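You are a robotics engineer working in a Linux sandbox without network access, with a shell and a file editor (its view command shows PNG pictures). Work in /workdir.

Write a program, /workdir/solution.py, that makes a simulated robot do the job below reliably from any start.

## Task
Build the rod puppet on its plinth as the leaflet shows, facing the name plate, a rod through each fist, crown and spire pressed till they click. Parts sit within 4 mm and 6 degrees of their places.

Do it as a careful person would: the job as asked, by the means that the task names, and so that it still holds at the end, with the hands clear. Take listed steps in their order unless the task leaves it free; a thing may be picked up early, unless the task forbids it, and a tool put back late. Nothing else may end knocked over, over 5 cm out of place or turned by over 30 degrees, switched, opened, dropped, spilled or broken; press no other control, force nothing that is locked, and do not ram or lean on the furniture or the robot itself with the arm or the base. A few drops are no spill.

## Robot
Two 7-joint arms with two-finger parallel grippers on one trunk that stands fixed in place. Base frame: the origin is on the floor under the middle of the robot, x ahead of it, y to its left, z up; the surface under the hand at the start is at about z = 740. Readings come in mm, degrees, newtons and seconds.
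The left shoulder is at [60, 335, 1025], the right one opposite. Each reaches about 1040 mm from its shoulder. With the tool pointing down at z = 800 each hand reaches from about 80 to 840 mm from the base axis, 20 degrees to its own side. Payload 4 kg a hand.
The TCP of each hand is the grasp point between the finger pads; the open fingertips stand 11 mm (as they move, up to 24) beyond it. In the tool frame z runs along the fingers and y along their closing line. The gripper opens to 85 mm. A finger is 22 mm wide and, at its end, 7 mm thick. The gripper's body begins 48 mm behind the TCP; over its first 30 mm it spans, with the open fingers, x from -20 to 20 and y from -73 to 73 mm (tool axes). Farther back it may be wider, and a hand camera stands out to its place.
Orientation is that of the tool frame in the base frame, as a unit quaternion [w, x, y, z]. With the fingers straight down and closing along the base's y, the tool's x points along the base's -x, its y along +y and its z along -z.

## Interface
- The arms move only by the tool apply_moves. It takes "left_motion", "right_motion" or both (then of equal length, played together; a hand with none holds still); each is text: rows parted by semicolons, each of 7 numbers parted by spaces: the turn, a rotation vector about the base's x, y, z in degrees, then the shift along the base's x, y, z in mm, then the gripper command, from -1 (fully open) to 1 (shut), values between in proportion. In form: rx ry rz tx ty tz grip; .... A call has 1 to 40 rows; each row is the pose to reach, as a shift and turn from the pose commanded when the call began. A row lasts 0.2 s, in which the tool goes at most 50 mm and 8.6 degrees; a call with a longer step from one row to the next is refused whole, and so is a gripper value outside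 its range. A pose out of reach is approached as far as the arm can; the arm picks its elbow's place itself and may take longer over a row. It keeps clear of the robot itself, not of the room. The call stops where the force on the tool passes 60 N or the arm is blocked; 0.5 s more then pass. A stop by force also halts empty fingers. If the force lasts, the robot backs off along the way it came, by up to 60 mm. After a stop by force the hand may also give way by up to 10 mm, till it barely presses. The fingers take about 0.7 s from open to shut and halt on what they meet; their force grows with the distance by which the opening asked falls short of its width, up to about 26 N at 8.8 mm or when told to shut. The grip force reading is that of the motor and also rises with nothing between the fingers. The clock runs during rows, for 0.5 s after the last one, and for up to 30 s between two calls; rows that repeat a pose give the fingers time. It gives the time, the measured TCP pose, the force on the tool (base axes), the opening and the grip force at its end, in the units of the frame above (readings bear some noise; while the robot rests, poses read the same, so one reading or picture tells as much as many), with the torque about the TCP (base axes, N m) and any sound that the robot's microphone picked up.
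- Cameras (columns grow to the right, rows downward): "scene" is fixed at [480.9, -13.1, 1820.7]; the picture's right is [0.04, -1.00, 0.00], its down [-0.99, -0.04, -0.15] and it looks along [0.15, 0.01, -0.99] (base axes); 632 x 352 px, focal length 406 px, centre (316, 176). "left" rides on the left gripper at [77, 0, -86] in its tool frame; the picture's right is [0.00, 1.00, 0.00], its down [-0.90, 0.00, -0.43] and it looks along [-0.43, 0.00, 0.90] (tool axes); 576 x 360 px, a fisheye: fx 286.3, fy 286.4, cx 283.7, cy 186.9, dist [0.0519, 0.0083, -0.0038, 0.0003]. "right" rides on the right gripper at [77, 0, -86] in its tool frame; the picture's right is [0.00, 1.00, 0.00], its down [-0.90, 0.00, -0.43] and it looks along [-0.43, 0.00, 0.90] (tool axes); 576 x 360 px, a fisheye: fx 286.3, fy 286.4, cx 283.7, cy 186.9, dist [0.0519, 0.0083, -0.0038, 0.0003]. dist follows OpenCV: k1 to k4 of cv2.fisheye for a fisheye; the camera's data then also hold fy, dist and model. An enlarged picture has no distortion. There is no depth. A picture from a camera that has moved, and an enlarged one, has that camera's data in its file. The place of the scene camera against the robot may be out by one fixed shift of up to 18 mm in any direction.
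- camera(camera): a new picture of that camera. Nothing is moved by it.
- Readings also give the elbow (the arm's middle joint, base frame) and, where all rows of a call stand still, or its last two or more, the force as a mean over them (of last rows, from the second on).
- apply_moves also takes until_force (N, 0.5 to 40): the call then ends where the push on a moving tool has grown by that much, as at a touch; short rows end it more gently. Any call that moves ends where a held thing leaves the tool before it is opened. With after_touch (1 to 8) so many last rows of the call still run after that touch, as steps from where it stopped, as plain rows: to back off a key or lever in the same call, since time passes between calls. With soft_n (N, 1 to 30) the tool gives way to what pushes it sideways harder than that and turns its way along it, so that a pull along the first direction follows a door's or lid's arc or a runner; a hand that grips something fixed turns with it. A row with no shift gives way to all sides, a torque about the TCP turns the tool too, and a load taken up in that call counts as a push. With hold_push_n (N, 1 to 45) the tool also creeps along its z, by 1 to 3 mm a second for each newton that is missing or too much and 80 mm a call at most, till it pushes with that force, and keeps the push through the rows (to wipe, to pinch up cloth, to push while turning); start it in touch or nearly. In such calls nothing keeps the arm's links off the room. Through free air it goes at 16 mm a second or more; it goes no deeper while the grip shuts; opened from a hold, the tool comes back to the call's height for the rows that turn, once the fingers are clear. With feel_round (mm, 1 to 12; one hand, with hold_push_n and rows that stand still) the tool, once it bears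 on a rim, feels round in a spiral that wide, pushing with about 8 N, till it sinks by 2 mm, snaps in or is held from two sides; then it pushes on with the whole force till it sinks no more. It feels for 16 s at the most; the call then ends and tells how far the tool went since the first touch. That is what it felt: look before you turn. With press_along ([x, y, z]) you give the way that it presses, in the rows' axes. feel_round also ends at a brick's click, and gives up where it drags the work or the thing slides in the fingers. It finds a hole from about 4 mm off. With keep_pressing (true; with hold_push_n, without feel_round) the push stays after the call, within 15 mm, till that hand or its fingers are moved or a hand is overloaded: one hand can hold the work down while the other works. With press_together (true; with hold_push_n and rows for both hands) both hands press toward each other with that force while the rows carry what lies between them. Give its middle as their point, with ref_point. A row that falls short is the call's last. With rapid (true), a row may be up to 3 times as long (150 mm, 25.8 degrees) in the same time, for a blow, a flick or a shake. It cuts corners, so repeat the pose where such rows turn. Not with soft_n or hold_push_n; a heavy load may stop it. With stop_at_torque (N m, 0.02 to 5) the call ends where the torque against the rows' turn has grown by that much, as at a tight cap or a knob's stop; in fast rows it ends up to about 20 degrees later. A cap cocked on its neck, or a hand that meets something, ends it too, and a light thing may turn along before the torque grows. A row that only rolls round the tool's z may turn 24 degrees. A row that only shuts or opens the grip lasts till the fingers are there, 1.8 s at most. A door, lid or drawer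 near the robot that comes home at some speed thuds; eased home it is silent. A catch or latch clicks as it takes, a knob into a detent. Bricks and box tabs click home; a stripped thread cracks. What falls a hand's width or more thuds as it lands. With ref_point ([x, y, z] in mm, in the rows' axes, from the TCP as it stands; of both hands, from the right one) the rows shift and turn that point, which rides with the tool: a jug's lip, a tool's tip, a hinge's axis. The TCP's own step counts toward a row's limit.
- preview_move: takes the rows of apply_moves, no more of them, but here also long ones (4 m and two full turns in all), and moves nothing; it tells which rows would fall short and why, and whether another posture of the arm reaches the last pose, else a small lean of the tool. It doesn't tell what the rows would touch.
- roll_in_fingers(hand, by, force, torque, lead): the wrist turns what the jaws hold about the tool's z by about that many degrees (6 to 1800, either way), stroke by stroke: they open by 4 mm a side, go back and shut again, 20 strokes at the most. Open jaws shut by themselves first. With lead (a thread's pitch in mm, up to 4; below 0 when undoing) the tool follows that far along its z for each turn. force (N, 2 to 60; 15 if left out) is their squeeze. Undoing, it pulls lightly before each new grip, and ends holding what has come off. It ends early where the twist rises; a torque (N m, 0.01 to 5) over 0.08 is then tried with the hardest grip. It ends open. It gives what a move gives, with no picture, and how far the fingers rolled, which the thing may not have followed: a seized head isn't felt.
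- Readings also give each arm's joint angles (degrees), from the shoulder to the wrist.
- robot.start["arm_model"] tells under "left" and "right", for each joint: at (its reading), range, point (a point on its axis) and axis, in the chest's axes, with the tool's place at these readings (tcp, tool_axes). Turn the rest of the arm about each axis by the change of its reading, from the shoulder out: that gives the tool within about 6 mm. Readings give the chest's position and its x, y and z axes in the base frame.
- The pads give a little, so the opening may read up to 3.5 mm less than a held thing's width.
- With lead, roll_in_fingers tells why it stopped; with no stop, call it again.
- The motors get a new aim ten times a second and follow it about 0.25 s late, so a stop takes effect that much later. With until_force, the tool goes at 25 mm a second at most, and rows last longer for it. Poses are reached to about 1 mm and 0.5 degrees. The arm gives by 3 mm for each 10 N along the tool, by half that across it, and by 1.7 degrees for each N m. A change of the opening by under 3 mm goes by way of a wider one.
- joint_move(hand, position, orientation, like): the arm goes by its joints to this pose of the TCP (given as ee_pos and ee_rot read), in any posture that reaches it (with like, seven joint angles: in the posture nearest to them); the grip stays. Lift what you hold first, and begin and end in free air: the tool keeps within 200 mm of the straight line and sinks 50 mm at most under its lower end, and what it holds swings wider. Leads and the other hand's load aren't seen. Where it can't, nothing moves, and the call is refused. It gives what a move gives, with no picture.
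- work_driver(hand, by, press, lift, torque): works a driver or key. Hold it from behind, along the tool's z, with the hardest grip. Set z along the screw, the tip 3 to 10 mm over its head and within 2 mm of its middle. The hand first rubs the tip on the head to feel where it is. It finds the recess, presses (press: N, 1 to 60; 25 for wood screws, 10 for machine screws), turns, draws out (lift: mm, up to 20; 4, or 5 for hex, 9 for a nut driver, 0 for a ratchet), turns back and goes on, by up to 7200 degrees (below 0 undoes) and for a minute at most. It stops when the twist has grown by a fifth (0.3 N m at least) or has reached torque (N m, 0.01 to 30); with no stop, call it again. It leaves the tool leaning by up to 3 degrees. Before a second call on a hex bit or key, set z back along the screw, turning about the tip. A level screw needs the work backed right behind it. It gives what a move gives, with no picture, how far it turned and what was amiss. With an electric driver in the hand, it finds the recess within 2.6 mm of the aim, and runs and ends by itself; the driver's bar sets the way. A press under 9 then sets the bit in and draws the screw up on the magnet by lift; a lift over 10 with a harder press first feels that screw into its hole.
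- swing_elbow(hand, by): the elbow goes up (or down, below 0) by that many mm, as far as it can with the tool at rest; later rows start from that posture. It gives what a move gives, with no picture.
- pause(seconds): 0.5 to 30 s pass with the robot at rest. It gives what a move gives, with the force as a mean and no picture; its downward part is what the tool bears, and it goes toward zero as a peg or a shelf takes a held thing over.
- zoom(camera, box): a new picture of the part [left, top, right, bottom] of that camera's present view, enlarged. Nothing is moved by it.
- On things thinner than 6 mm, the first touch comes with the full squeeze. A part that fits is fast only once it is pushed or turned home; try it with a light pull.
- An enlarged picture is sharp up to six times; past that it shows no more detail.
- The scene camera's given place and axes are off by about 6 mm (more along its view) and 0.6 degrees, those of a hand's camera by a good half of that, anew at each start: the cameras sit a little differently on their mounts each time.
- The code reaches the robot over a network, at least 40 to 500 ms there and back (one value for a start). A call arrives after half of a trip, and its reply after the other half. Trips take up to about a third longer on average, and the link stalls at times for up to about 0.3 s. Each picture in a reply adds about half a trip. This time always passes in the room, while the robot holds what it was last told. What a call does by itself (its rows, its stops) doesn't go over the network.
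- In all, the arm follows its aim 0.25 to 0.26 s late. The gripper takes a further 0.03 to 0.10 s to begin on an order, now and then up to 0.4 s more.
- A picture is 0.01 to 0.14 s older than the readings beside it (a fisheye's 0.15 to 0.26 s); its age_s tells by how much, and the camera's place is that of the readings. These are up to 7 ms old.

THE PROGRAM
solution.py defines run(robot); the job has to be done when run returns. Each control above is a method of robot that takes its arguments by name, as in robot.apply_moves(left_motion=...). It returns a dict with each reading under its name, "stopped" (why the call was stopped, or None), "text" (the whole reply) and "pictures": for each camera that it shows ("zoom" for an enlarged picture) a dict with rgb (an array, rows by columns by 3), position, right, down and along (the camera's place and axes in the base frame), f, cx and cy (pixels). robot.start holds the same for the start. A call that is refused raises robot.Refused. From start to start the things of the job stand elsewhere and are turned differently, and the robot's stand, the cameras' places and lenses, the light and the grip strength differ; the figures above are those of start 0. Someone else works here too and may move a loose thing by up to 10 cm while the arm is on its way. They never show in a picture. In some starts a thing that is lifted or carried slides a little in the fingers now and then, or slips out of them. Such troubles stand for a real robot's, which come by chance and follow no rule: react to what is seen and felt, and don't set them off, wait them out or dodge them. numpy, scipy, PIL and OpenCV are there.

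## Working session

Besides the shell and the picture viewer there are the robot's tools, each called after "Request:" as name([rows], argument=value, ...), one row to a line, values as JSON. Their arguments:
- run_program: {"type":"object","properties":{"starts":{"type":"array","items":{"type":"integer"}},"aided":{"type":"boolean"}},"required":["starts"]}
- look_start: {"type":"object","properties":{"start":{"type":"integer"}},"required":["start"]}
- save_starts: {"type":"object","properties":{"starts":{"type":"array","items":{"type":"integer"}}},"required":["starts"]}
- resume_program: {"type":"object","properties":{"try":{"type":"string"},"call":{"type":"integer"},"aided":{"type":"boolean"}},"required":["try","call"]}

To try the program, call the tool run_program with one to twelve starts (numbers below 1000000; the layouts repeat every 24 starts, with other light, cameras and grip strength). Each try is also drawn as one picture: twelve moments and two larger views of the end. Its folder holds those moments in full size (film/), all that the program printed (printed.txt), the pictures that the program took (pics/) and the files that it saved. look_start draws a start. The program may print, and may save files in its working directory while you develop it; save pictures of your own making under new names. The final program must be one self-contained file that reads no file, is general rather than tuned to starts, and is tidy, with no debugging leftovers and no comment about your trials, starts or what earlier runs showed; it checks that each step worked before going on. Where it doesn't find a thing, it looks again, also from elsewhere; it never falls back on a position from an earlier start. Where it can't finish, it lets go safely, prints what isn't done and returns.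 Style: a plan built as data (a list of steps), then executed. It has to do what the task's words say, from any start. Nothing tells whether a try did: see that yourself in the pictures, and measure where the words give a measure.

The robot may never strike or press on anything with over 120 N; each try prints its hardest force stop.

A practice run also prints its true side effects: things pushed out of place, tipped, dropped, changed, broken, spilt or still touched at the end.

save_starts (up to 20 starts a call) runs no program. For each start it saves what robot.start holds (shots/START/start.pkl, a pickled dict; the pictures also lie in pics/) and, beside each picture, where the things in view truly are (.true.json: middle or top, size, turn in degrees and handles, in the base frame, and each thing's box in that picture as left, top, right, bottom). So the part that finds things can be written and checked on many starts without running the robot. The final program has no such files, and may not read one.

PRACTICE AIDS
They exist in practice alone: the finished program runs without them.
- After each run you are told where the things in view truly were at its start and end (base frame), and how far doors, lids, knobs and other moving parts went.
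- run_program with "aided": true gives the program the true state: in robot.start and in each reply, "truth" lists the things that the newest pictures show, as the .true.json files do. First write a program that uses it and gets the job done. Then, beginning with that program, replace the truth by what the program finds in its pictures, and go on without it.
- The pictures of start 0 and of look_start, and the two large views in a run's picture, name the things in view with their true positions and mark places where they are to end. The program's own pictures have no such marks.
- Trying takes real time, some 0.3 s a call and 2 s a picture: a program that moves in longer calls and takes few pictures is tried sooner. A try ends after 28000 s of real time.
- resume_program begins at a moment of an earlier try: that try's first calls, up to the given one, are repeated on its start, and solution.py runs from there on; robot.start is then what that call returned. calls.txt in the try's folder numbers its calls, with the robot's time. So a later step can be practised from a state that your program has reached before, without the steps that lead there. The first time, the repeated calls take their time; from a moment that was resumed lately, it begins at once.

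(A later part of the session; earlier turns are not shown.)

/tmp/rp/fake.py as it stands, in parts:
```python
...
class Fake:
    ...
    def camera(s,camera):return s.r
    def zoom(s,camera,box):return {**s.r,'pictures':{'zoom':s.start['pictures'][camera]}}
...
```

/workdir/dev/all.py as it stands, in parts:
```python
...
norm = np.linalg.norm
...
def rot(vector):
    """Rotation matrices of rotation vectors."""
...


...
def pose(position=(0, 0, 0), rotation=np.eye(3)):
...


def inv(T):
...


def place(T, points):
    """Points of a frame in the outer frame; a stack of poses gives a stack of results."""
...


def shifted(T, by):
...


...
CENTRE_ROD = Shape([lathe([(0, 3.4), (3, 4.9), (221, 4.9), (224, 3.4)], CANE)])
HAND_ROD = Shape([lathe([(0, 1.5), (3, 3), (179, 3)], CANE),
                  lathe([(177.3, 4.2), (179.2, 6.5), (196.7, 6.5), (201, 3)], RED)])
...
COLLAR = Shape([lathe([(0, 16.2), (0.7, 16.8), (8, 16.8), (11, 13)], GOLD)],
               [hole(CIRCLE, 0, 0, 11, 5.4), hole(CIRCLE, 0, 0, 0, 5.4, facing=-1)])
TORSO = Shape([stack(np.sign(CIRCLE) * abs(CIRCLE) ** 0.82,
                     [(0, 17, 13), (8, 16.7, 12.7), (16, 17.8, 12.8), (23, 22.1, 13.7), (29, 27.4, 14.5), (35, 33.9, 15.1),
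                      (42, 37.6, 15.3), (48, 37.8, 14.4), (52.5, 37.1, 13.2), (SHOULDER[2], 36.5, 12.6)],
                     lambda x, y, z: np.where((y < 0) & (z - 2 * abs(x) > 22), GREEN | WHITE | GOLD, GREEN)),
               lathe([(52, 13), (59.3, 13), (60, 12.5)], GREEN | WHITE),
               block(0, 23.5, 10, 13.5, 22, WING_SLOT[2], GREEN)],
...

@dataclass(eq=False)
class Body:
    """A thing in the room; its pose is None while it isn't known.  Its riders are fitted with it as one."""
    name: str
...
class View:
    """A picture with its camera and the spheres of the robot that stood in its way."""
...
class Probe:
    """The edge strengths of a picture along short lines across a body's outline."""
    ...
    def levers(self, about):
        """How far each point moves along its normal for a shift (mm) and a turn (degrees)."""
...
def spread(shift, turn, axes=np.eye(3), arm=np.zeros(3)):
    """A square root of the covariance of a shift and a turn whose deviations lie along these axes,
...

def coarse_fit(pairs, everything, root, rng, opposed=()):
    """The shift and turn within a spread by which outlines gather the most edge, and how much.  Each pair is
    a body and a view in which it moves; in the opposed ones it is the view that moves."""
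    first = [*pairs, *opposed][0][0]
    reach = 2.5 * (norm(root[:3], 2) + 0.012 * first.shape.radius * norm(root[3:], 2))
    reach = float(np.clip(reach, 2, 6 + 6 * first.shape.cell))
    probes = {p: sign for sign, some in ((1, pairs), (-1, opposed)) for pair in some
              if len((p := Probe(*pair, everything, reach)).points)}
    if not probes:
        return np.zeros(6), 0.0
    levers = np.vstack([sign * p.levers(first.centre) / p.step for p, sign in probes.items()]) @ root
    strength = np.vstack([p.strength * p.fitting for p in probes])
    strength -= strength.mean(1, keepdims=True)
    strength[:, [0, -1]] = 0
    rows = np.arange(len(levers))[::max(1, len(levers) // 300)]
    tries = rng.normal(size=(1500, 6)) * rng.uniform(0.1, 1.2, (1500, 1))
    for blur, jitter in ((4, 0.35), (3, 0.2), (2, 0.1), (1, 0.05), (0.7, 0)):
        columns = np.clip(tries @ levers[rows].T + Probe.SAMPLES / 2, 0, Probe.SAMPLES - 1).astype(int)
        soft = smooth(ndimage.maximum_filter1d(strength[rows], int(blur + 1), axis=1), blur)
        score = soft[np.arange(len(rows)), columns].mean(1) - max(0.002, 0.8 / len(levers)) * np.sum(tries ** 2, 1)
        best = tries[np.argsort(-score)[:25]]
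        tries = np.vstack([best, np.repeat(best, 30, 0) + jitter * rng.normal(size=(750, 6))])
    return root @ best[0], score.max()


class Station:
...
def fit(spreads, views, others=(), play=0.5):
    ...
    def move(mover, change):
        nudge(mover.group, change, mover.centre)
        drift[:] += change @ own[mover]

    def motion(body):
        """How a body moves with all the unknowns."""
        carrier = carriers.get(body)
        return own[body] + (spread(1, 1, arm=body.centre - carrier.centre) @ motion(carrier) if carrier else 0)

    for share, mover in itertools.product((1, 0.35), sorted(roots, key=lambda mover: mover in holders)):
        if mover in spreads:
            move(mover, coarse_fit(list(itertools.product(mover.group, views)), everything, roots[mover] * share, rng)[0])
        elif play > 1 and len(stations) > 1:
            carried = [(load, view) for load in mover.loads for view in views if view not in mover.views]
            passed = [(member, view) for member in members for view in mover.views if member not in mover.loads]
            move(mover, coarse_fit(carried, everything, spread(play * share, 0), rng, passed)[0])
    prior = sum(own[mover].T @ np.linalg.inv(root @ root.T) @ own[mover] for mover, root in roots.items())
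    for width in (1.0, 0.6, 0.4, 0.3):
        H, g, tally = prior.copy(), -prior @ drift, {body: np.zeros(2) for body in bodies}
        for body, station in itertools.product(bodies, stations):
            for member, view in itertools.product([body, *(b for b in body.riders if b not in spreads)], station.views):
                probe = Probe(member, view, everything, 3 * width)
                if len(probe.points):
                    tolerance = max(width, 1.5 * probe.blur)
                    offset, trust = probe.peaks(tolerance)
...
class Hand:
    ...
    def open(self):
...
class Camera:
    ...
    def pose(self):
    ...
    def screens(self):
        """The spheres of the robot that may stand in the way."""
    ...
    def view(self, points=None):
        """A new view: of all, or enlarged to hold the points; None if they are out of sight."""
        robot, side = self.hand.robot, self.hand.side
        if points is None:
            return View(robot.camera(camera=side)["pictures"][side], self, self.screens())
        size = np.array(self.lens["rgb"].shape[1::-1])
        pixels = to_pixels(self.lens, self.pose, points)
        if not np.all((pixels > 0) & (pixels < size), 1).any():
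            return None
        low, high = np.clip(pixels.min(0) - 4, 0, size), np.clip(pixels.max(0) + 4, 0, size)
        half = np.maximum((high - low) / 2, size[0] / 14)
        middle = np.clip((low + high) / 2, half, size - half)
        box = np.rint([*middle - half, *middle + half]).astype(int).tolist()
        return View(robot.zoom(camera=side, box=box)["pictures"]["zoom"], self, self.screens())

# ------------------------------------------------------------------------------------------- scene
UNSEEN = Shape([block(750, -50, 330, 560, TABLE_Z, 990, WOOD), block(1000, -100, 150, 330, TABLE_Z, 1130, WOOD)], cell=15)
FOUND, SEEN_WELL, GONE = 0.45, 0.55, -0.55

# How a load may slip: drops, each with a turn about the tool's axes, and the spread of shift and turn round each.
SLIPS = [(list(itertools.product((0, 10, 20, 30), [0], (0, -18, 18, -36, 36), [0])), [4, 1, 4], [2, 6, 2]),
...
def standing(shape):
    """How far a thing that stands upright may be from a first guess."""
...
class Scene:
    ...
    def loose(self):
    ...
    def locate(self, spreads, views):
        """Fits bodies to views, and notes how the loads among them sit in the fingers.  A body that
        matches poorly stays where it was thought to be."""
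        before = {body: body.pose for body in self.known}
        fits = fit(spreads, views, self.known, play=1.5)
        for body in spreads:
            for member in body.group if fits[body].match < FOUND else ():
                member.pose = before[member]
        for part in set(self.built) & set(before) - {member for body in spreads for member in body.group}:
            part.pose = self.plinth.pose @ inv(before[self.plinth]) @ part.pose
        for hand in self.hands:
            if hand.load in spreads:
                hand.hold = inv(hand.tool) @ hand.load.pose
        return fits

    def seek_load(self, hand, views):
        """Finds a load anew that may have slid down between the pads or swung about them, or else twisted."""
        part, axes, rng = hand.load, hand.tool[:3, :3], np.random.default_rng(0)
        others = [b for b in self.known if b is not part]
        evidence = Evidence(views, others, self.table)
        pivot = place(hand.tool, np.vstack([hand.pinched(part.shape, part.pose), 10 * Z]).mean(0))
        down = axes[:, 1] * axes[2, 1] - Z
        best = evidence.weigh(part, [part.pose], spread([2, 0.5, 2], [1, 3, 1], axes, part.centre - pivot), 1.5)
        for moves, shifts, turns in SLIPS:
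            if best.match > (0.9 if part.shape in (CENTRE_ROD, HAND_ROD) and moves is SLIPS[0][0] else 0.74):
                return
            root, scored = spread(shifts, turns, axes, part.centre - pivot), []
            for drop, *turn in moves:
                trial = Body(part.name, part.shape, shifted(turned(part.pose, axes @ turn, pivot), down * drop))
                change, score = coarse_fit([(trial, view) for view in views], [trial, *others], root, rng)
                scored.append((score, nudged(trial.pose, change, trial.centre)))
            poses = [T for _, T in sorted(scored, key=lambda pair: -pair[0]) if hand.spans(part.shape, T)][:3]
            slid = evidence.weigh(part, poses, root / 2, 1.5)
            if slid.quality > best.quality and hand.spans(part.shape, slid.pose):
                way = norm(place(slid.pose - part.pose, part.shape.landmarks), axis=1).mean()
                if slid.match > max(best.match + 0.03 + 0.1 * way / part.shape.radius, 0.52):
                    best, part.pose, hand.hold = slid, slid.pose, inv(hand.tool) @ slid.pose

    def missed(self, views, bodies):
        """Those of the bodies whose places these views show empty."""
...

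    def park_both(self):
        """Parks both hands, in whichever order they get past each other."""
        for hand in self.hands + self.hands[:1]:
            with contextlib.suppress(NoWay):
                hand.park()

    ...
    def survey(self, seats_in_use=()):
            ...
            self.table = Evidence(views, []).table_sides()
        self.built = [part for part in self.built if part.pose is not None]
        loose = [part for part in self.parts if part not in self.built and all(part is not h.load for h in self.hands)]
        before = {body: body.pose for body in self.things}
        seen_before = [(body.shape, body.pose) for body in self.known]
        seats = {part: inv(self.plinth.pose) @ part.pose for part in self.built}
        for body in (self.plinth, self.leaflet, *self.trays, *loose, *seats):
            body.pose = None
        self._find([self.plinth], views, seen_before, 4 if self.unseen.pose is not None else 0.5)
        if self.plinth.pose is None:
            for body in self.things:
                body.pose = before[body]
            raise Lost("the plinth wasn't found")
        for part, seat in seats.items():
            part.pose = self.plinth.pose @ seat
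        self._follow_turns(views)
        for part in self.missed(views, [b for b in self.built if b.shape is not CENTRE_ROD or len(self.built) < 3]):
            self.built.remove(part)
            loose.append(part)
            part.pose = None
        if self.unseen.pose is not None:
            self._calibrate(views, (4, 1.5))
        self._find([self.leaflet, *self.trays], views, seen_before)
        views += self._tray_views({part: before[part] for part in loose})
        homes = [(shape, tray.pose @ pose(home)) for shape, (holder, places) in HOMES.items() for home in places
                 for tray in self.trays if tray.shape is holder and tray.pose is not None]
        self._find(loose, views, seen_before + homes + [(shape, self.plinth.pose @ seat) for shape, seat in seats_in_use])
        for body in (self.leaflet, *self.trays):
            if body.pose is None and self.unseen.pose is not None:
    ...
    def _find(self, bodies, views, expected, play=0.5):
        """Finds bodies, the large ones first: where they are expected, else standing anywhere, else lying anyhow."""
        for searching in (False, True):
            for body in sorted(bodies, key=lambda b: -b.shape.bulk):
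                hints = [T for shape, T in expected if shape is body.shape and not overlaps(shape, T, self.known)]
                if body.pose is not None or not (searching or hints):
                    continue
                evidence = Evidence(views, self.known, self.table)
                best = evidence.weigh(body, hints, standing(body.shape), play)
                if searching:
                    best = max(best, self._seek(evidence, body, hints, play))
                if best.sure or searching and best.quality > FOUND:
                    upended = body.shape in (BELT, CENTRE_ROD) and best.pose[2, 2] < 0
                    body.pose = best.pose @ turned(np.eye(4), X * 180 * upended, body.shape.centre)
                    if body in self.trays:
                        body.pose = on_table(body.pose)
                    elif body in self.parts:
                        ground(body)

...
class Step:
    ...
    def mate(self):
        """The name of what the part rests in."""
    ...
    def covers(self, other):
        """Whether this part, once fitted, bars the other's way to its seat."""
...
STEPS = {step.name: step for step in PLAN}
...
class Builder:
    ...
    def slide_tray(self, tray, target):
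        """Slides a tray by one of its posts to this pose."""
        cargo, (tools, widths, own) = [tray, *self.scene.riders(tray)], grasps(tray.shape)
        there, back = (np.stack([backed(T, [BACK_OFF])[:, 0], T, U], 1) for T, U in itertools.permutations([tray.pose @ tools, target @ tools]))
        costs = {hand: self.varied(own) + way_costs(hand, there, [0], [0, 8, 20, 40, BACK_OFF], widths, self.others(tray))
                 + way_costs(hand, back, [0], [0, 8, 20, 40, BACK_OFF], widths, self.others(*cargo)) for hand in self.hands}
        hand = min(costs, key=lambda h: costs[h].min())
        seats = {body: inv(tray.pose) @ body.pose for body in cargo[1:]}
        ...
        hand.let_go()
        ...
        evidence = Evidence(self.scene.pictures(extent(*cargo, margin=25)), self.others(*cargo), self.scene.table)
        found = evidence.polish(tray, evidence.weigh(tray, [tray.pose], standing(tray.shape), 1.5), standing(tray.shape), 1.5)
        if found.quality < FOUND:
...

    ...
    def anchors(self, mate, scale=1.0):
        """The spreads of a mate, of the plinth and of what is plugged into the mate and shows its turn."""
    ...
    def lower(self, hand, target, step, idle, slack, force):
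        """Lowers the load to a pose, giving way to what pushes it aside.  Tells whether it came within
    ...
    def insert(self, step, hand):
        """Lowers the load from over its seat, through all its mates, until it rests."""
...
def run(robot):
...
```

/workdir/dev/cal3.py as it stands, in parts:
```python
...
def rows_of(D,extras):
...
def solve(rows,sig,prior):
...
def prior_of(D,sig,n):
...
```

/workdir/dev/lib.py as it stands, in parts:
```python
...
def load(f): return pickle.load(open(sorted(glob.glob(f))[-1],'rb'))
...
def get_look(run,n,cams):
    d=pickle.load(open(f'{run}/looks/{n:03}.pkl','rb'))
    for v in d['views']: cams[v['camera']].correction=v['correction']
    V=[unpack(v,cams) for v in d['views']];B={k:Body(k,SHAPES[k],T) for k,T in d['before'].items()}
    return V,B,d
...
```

```bash
cd /workdir; cat > dev/cal6.py <<'E'
from cal3 import *
import copy
tab={}
for f in sorted(glob.glob('/tmp/cal_0*.pkl')):
    D=pickle.load(open(f,'rb'));run='runs/'+f[9:-4];D['s']=[s for s in D['s'] if s['n']>0]
    for s in D['s']: s['t']=pickle.load(open(f"{run}/looks/{s['n']:03}.pkl",'rb'))['tools'][s['side']]
    D['s']=[s for s in D['s'] if abs(place(inv(s['t']),s['given'][:3,3])-[77,0,-86]).max()<3]
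    off={k:np.mean([s['given'][:3,3]-place(s['t'],[76.8,0,-86.1]) for s in D['s'] if s['side']==k],0) for k in('left','right')}
    for name in('plain','offset','tool'):
        E=copy.deepcopy(D)
        for s in E['s']:
            d={'plain':0,'offset':-off[s['side']],'tool':place(s['t'],[76.8,0,-86.1])-s['given'][:3,3]}[name]
            s['pose']=shifted(s['pose'],d);s['seen']=shifted(s['seen'],d)
        rows,sig,n=rows_of(E,{});p=prior_of(E,sig,n);e=[]
        for part in np.array_split(np.arange(len(rows)),8):
            x=solve([r for i,r in enumerate(rows) if i not in part],sig,p);e+=[((rows[i][0]@x-rows[i][1])[:3]@rows[i][3]) for i in part if D['s'][i]['length']>400]
        tab.setdefault(name,[]).append(np.sqrt(np.mean(np.square(e),0)))
for k,v in tab.items(): print(k,np.mean(v,0),np.median(v,0))
E
python3 dev/cal6.py
```

```text
plain [0.59 0.51 0.96] [0.62 0.53 0.97]
offset [0.31 0.29 0.84] [0.28 0.25 0.87]
tool [0.29 0.27 0.78] [0.27 0.26 0.84]
```

```bash
cd /workdir; python3 - <<'E'
import sys; sys.path.insert(0,'dev'); from ed import *
sub(H,'''            return View(robot.camera(camera=side)["pictures"][side], self, self.screens())''','''            return self._view(robot.camera(camera=side)["pictures"][side])''',
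'''        return View(robot.zoom(camera=side, box=box)["pictures"]["zoom"], self, self.screens())
''','''        return self._view(robot.zoom(camera=side, box=box)["pictures"]["zoom"])

    def _view(self, picture):
        """The picture's place is taken from the hand's reading, so that eye and fingers agree."""
        return View(picture | {"position": place(self.hand.tool, self.mount[:3, 3])}, self, self.screens())
''')
E
cat dev/t38.py dev/bench.py dev/bench.sh dev/bsum.py dev/t46.py; grep -n "play" src/*.py | cut -c1-150
```

```text
from fake import *
import re
def look_scene(run,n,cache={}):
    run='runs/'+run
    if run not in cache:
        robot=Fake(int(run.split('start')[1])%24);b=Builder(robot);st=load(f'{run}/state_01.pkl');b.scene.table=st['table'];b.scene.unseen.pose=None
        for h,d in zip(b.hands,st['hands']): h.camera.colour_table=d['colour_table']
        cache[run]=b
    b=cache[run];sc=b.scene;cams={h.side:h.camera for h in sc.hands}
    V,B,d=get_look(run,n,cams)
    for x in sc.things: x.pose=d['before'].get(x.name);x.riders=()
    sc.built=[x for x in sc.parts if x.pose is not None and offset(x.shape,x.pose,b.seat(STEPS[x.name]))[0]<8 and x.name not in d['loads'].values()]
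    L=open(f'{run}/log.txt').read();L=L[:L.index(f'look {n}:')]
    for h in sc.hands:
        h.tool=d['tools'][h.side];h.load=d['loads'][h.side] and b.bodies[d['loads'][h.side]]
        if h.load: h.hold=inv(h.tool)@h.load.pose;h.width=float(re.findall(rf'apply_moves {h.side[0].upper()} .*?\] \[.*?\] (\S+)',L)[-1])
    return b,V,d
def truth(d,x):
    near=[t for t in d['truth'] if globals().get(NAMES.get(t['name'],'')) is x.shape];t=min(near,key=lambda t:norm(x.centre-t['centre']))
    return f"E={np.round(x.centre-t['centre'],1)} tilt {angle(x.pose[:3,2],Z):.0f}/{t['tilt']} yaw {wrap(np.degrees(np.arctan2(x.pose[1,0],x.pose[0,0]))-t['yaw']):.0f}"
if __name__=='__main__':
  for run,n in [('025_start89',n) for n in (52,54,55,57)]+[('025_start89',int(sys.argv[1]))]:
    b,V,d=look_scene(run,n);h=next(h for h in b.hands if h.load);t=time.time();print(n,truth(d,h.load),end=' -> ')
    b.scene.seek_load(h,V);f=b.scene.locate({h.load:in_hand(h)},V)[h.load];print(f'{f.match:.2f}',truth(d,h.load),f'{time.time()-t:.0f}s')
# refits recorded looks with a load, keeping the hold from look to look.  usage: bench.py TAG RUN...
from t38 import *
import lib
def rel(d,x):
    near=[t for t in d['truth'] if globals().get(NAMES.get(t['name'],'')) is x.shape];t=min(near,key=lambda t:norm(x.centre-t['centre']))
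    return x.centre-t['centre'],abs(angle(x.pose[:3,2],Z)-t['tilt']),0 if x.shape.round or t['tilt']>20 else abs(wrap(np.degrees(np.arctan2(x.pose[1,0],x.pose[0,0]))-t['yaw']))
def wrap(a): return (a+180)%360-180
def run_bench(run,only=None,seek=True):
    L=open(f'runs/{run}/log.txt').read();rows=[];hold=None;last=0
    for n in range(1,len(glob.glob(f'runs/{run}/looks/*'))+1):
        if only and n not in only: continue
        d=pickle.load(open(f'runs/{run}/looks/{n:03}.pkl','rb'))
        if 'loads' not in d or not any(x in d['spreads'] for x in d['loads'].values()): continue
        b,V,d=look_scene(run,n);sc=b.scene;h=next(h for h in b.hands if h.load and h.load.name in d['spreads']);part=h.load
        at=L.index(f'look {n}:');seg=L[last:at];last=at
        if hold is not None and '> grip' not in seg: h.hold=hold;part.pose=h.tool@hold
        else: h.measured=None
        names=list(d['spreads']);sp={b.bodies[k]:r for k,r in d['spreads'].items()};mate=b.bodies[names[1]] if len(names)>1 else None
        if mate and mate.shape is CENTRE_ROD and run[:3]>='026':
            mate.riders=[x for x in sc.built if x.shape in(TORSO,COLLAR)]
        scale=norm(sp[part][3:],2)/norm(in_hand(h)[3:],2);t=time.time();T=part.pose
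        finds=[];weigh=Evidence.weigh
        def spy(s,body,poses,*a):
            f=weigh(s,body,poses,*a)
            if f.pose is not None:
                e,ti,ya=rel(d,Body('',body.shape,f.pose));finds.append(dict(q=f.quality,m=f.match,c=f.colour,e=e,a=max(ti,ya),way=norm(place(f.pose-T,body.shape.landmarks),axis=1).mean(),spans=h.spans(body.shape,f.pose)))
            return f
        Evidence.weigh=spy;e0=rel(d,part)
        if scale>.9 and seek: sc.seek_load(h,V)
        Evidence.weigh=weigh
        slid=part.pose is not T
        if len(names)>1: sp[part]=in_hand(h,min(scale,1))
        f=sc.locate(sp,V);hold=h.hold
        def err(poses):
            keep=[x.pose for x in sp]
            for x in sp: x.pose=poses(x)
            e,ti,ya=rel(d,part);e=e-(rel(d,mate)[0] if mate else 0)
            for x,T in zip(sp,keep): x.pose=T
            return e,max(ti,ya)
        new,old=err(lambda x:x.pose),err(lambda x:d['after'][x.name])
        om=[float(re.search(rf'look {n}: {x.name} m=(\S+)',L).group(1)) if re.search(rf'look {n}: {x.name} m=',L) else 1 for x in(part,mate or part)]
        rows.append(dict(run=run,n=n,name=part.name,mate=mate and mate.name,new=new,old=old,m=[f[part].match,f[mate or part].match],om=om,slid=slid,finds=finds,e0=e0,t=time.time()-t))
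        if only: print(n,part.name,np.round(rows[-1]['m'],2),om,new,old,'SLID'*slid,f'{time.time()-t:.1f}s')
    return rows
if __name__=='__main__':
    if len(sys.argv)>3: run_bench(sys.argv[2],[int(a) for a in sys.argv[3].split(',')] if ',' in sys.argv[3] else range(*[int(a) for a in sys.argv[3].split('-')]))
    else:
        os.makedirs(f'/tmp/bench/{sys.argv[1]}',exist_ok=True);pickle.dump(run_bench(sys.argv[2]),open(f'/tmp/bench/{sys.argv[1]}/{sys.argv[2]}.pkl','wb'))
#!/bin/bash
# usage: bench.sh TAG run...
tag=$1; shift; cd /workdir; rm -rf /tmp/src_$tag; cp -r src /tmp/src_$tag; export SRC=/tmp/src_$tag; printf '%s\n' "$@" | xargs -P${P:-2} -I{} python3 dev/bench.py $tag {}
import sys,glob,pickle,numpy as np
from numpy.linalg import norm
np.set_printoptions(suppress=True,precision=1)
for tag in sys.argv[1].split(','):
    R=[r for f in sorted(glob.glob(f'/tmp/bench/{tag}/*.pkl')) for r in pickle.load(open(f,'rb'))];S=[r for r in R if r['mate']]
    for k,m in (('old','om'),('new','m')):
        e=np.array([norm(r[k][0][:2]) for r in S]);z=np.array([abs(r[k][0][2]) for r in S]);a=np.array([r[k][1] for r in R]);M=np.array([r[m] for r in R])
        print(tag,k,len(S),f'xy med {np.median(e):.2f} >2: {(e>2).sum()} >3: {(e>3).sum()} | z med {np.median(z):.2f} >2: {(z>2).sum()} | ang>3: {(a>3).sum()} >6: {(a>6).sum()} | match {M.mean(0).round(3).tolist()} <.55: {(M<.55).sum(0)} <.65: {(M<.65).sum(0)}', f"slid {sum(r['slid'] for r in R)} t {np.mean([r['t'] for r in R]):.1f}"*(k=='new'))
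if len(sys.argv)>2:
    for r in R:
        if r['mate'] and (norm(r['new'][0][:2])>2.4 or abs(r['new'][0][2])>2.4) or r['new'][1]>4 or min(r['m'])<.58: print(r['run'][4:],r['n'],r['name'],'|',r['mate'],np.round(r['m'],2).tolist(),r['new'][0],round(r['new'][1]),'old',r['om'],r['old'][0],round(r['old'][1]),'SLID'*r['slid'])
# usage: t46.py RUN a-b : refits looks with the present anchors, carrying the mate's pose on
from bench import *
run=sys.argv[1];a,z=map(int,sys.argv[2].split('-'));keep=None;hold=None
L=open(f'runs/{run}/log.txt').read()
for n in range(a,z+1):
    d=pickle.load(open(f'runs/{run}/looks/{n:03}.pkl','rb'))
    if 'loads' not in d or len(d['spreads'])<3 or not any(x in d['spreads'] for x in d['loads'].values()): continue
    b,V,d=look_scene(run,n);sc=b.scene;h=next(h for h in b.hands if h.load);part=h.load;names=list(d['spreads']);mate=b.bodies[names[1]]
    if keep is not None: mate.pose=keep;h.hold=hold;part.pose=h.tool@hold
    scale=min(1,norm(d['spreads'][part.name][3:],2)/norm(in_hand(h)[3:],2));t=time.time()
    A=b.anchors(mate,scale)
    if scale>.9: sc.seek_load(h,V)
    f=sc.locate({part:in_hand(h,scale),**A},V);keep=mate.pose;hold=h.hold
    print(n,' | '.join(f'{x.name[-5:]} {f[x].match:.2f} {f[x].length:.0f} {truth(d,x)}' for x in f if x is not b.plinth),f'{time.time()-t:.0f}s',flush=True)
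src/40_vision.py:332:def fit(spreads, views, others=(), play=0.5):
src/40_vision.py:333:    """Fits the poses of bodies, each within its spread, to the edges in the views; a rider's spread is its play
src/40_vision.py:334:    on its carrier.  Every camera may be out of place by about the play, together with its hand's load, and every
src/40_vision.py:340:    roots = {**spreads, **{station: spread(play, 0.14 * play) for station in stations}}
src/40_vision.py:358:        elif play > 1 and len(stations) > 1:
src/40_vision.py:361:            move(mover, coarse_fit(carried, everything, spread(play * share, 0), rng, passed)[0])
src/45_search.py:180:    def weigh(self, body, poses, root, play=0.5):
src/45_search.py:186:                match = fit({trial: root}, views, self.known, play)[trial].match
src/45_search.py:191:    def polish(self, body, find, root, play=0.5):
src/45_search.py:194:            wide = self.weigh(body, [find.pose], 3 * root, play)
src/45_search.py:195:            again = max(wide, self.weigh(body, [wide.pose if wide.quality else find.pose], root, play))
src/60_scene.py:76:        fits = fit(spreads, views, self.known, play=1.5)
src/60_scene.py:238:    def _find(self, bodies, views, expected, play=0.5):
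src/60_scene.py:246:                best = evidence.weigh(body, hints, standing(body.shape), play)
src/60_scene.py:248:                    best = max(best, self._seek(evidence, body, hints, play))
src/60_scene.py:257:    def _seek(self, evidence, body, hints, play):
src/60_scene.py:262:            best = max(best, self._fit_standing(evidence, body, next(upright, ()), play))
src/60_scene.py:271:    def _fit_standing(self, evidence, body, poses, play):
src/60_scene.py:275:        best = evidence.weigh(body, poses, standing(shape), play)
src/60_scene.py:277:            best = evidence.polish(body, best, standing(shape), play)
src/60_scene.py:280:            best = evidence.weigh(body, [max(either, key=lambda T: self._rightness(evidence, shape, T, play))],
src/60_scene.py:281:                                  standing(shape), play)
src/60_scene.py:285:    def _rightness(evidence, shape, T, play):
src/60_scene.py:289:            return fit({board: standing(shape)}, showing(evidence.views, board), evidence.known, play)[board].match
src/95_work.py:384:        """Takes a built part to rest on its seat, and tells how far its play may have taken it from there."""
```

```bash
cd /workdir; cat > dev/cal7.py <<'E'
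# corrections that the survey would have given with the cameras' places taken from the hands
from cal3 import *
for f in sorted(glob.glob('/tmp/cal_0*.pkl')):
    D=pickle.load(open(f,'rb'));run='runs/'+f[9:-4];late=[s for s in D['s'] if s['n']>0]
    for s in late: s['t']=pickle.load(open(f"{run}/looks/{s['n']:03}.pkl",'rb'))['tools'][s['side']]
    off={k:np.median([s['given'][:3,3]-place(s['t'],[76.8,0,-86.1]) for s in late if s['side']==k],0) for k in('left','right')}
    D['s']=[s for s in D['s'] if s['n']==0]
    for s in D['s']: s['pose']=shifted(s['pose'],-off[s['side']]);s['seen']=shifted(s['seen'],-off[s['side']])
    rows,sig,n=rows_of(D,{});x=solve(rows,sig,prior_of(D,sig,n))
    C={k:D['used'][k]@pose(o[:3],rot(o[3:])) for k,o in zip(('left','right'),x[6:].reshape(2,6))}
    pickle.dump(dict(off=off,C=C),open(run+'/newcal.pkl','wb'))
E
python3 dev/cal7.py; python3 - <<'E'
import sys; sys.path.insert(0,'dev'); from ed import *
sub('dev/lib.py',"""    for v in d['views']: cams[v['camera']].correction=v['correction']
""","""    if os.environ.get('NEWCAL') and os.path.exists(f'{run}/newcal.pkl'):
        N=pickle.load(open(f'{run}/newcal.pkl','rb'))
        for v in d['views']: v['correction']=N['C'][v['camera']];v['picture']['position']=np.array(v['picture']['position'])-N['off'][v['camera']]
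    for v in d['views']: cams[v['camera']].correction=v['correction']
""")
sub('dev/bench.py',"""        if mate and mate.shape is CENTRE_ROD and run[:3]>='026':
            mate.riders=[x for x in sc.built if x.shape in(TORSO,COLLAR)]
""","",
"""        finds=[];weigh""","""        if mate: sp={part:sp[part],**b.anchors(mate,min(scale,1))}
        finds=[];weigh""","for x in sp: x.pose=poses(x)","for x in (part,mate or part): x.pose=poses(x)")
sub(SC,"play=1.5)","play=PLAY)","FOUND, SEEN_WELL, GONE = 0.45, 0.55, -0.55\n","FOUND, SEEN_WELL, GONE = 0.45, 0.55, -0.55\nimport os;PLAY=float(os.environ.get('PLAY',1.5))\n")
E
R="028_start161 027_start140 028_start157 027_start136"; for p in 1.5 0.7; do NEWCAL=1 PLAY=$p dev/bench.sh p$p $R; done; python3 dev/bsum.py p1.5,p0.7
```

```text
Still running in the background as job /tmp/bash_jobs.1000/436ab5b09718 (pid 11501).
```

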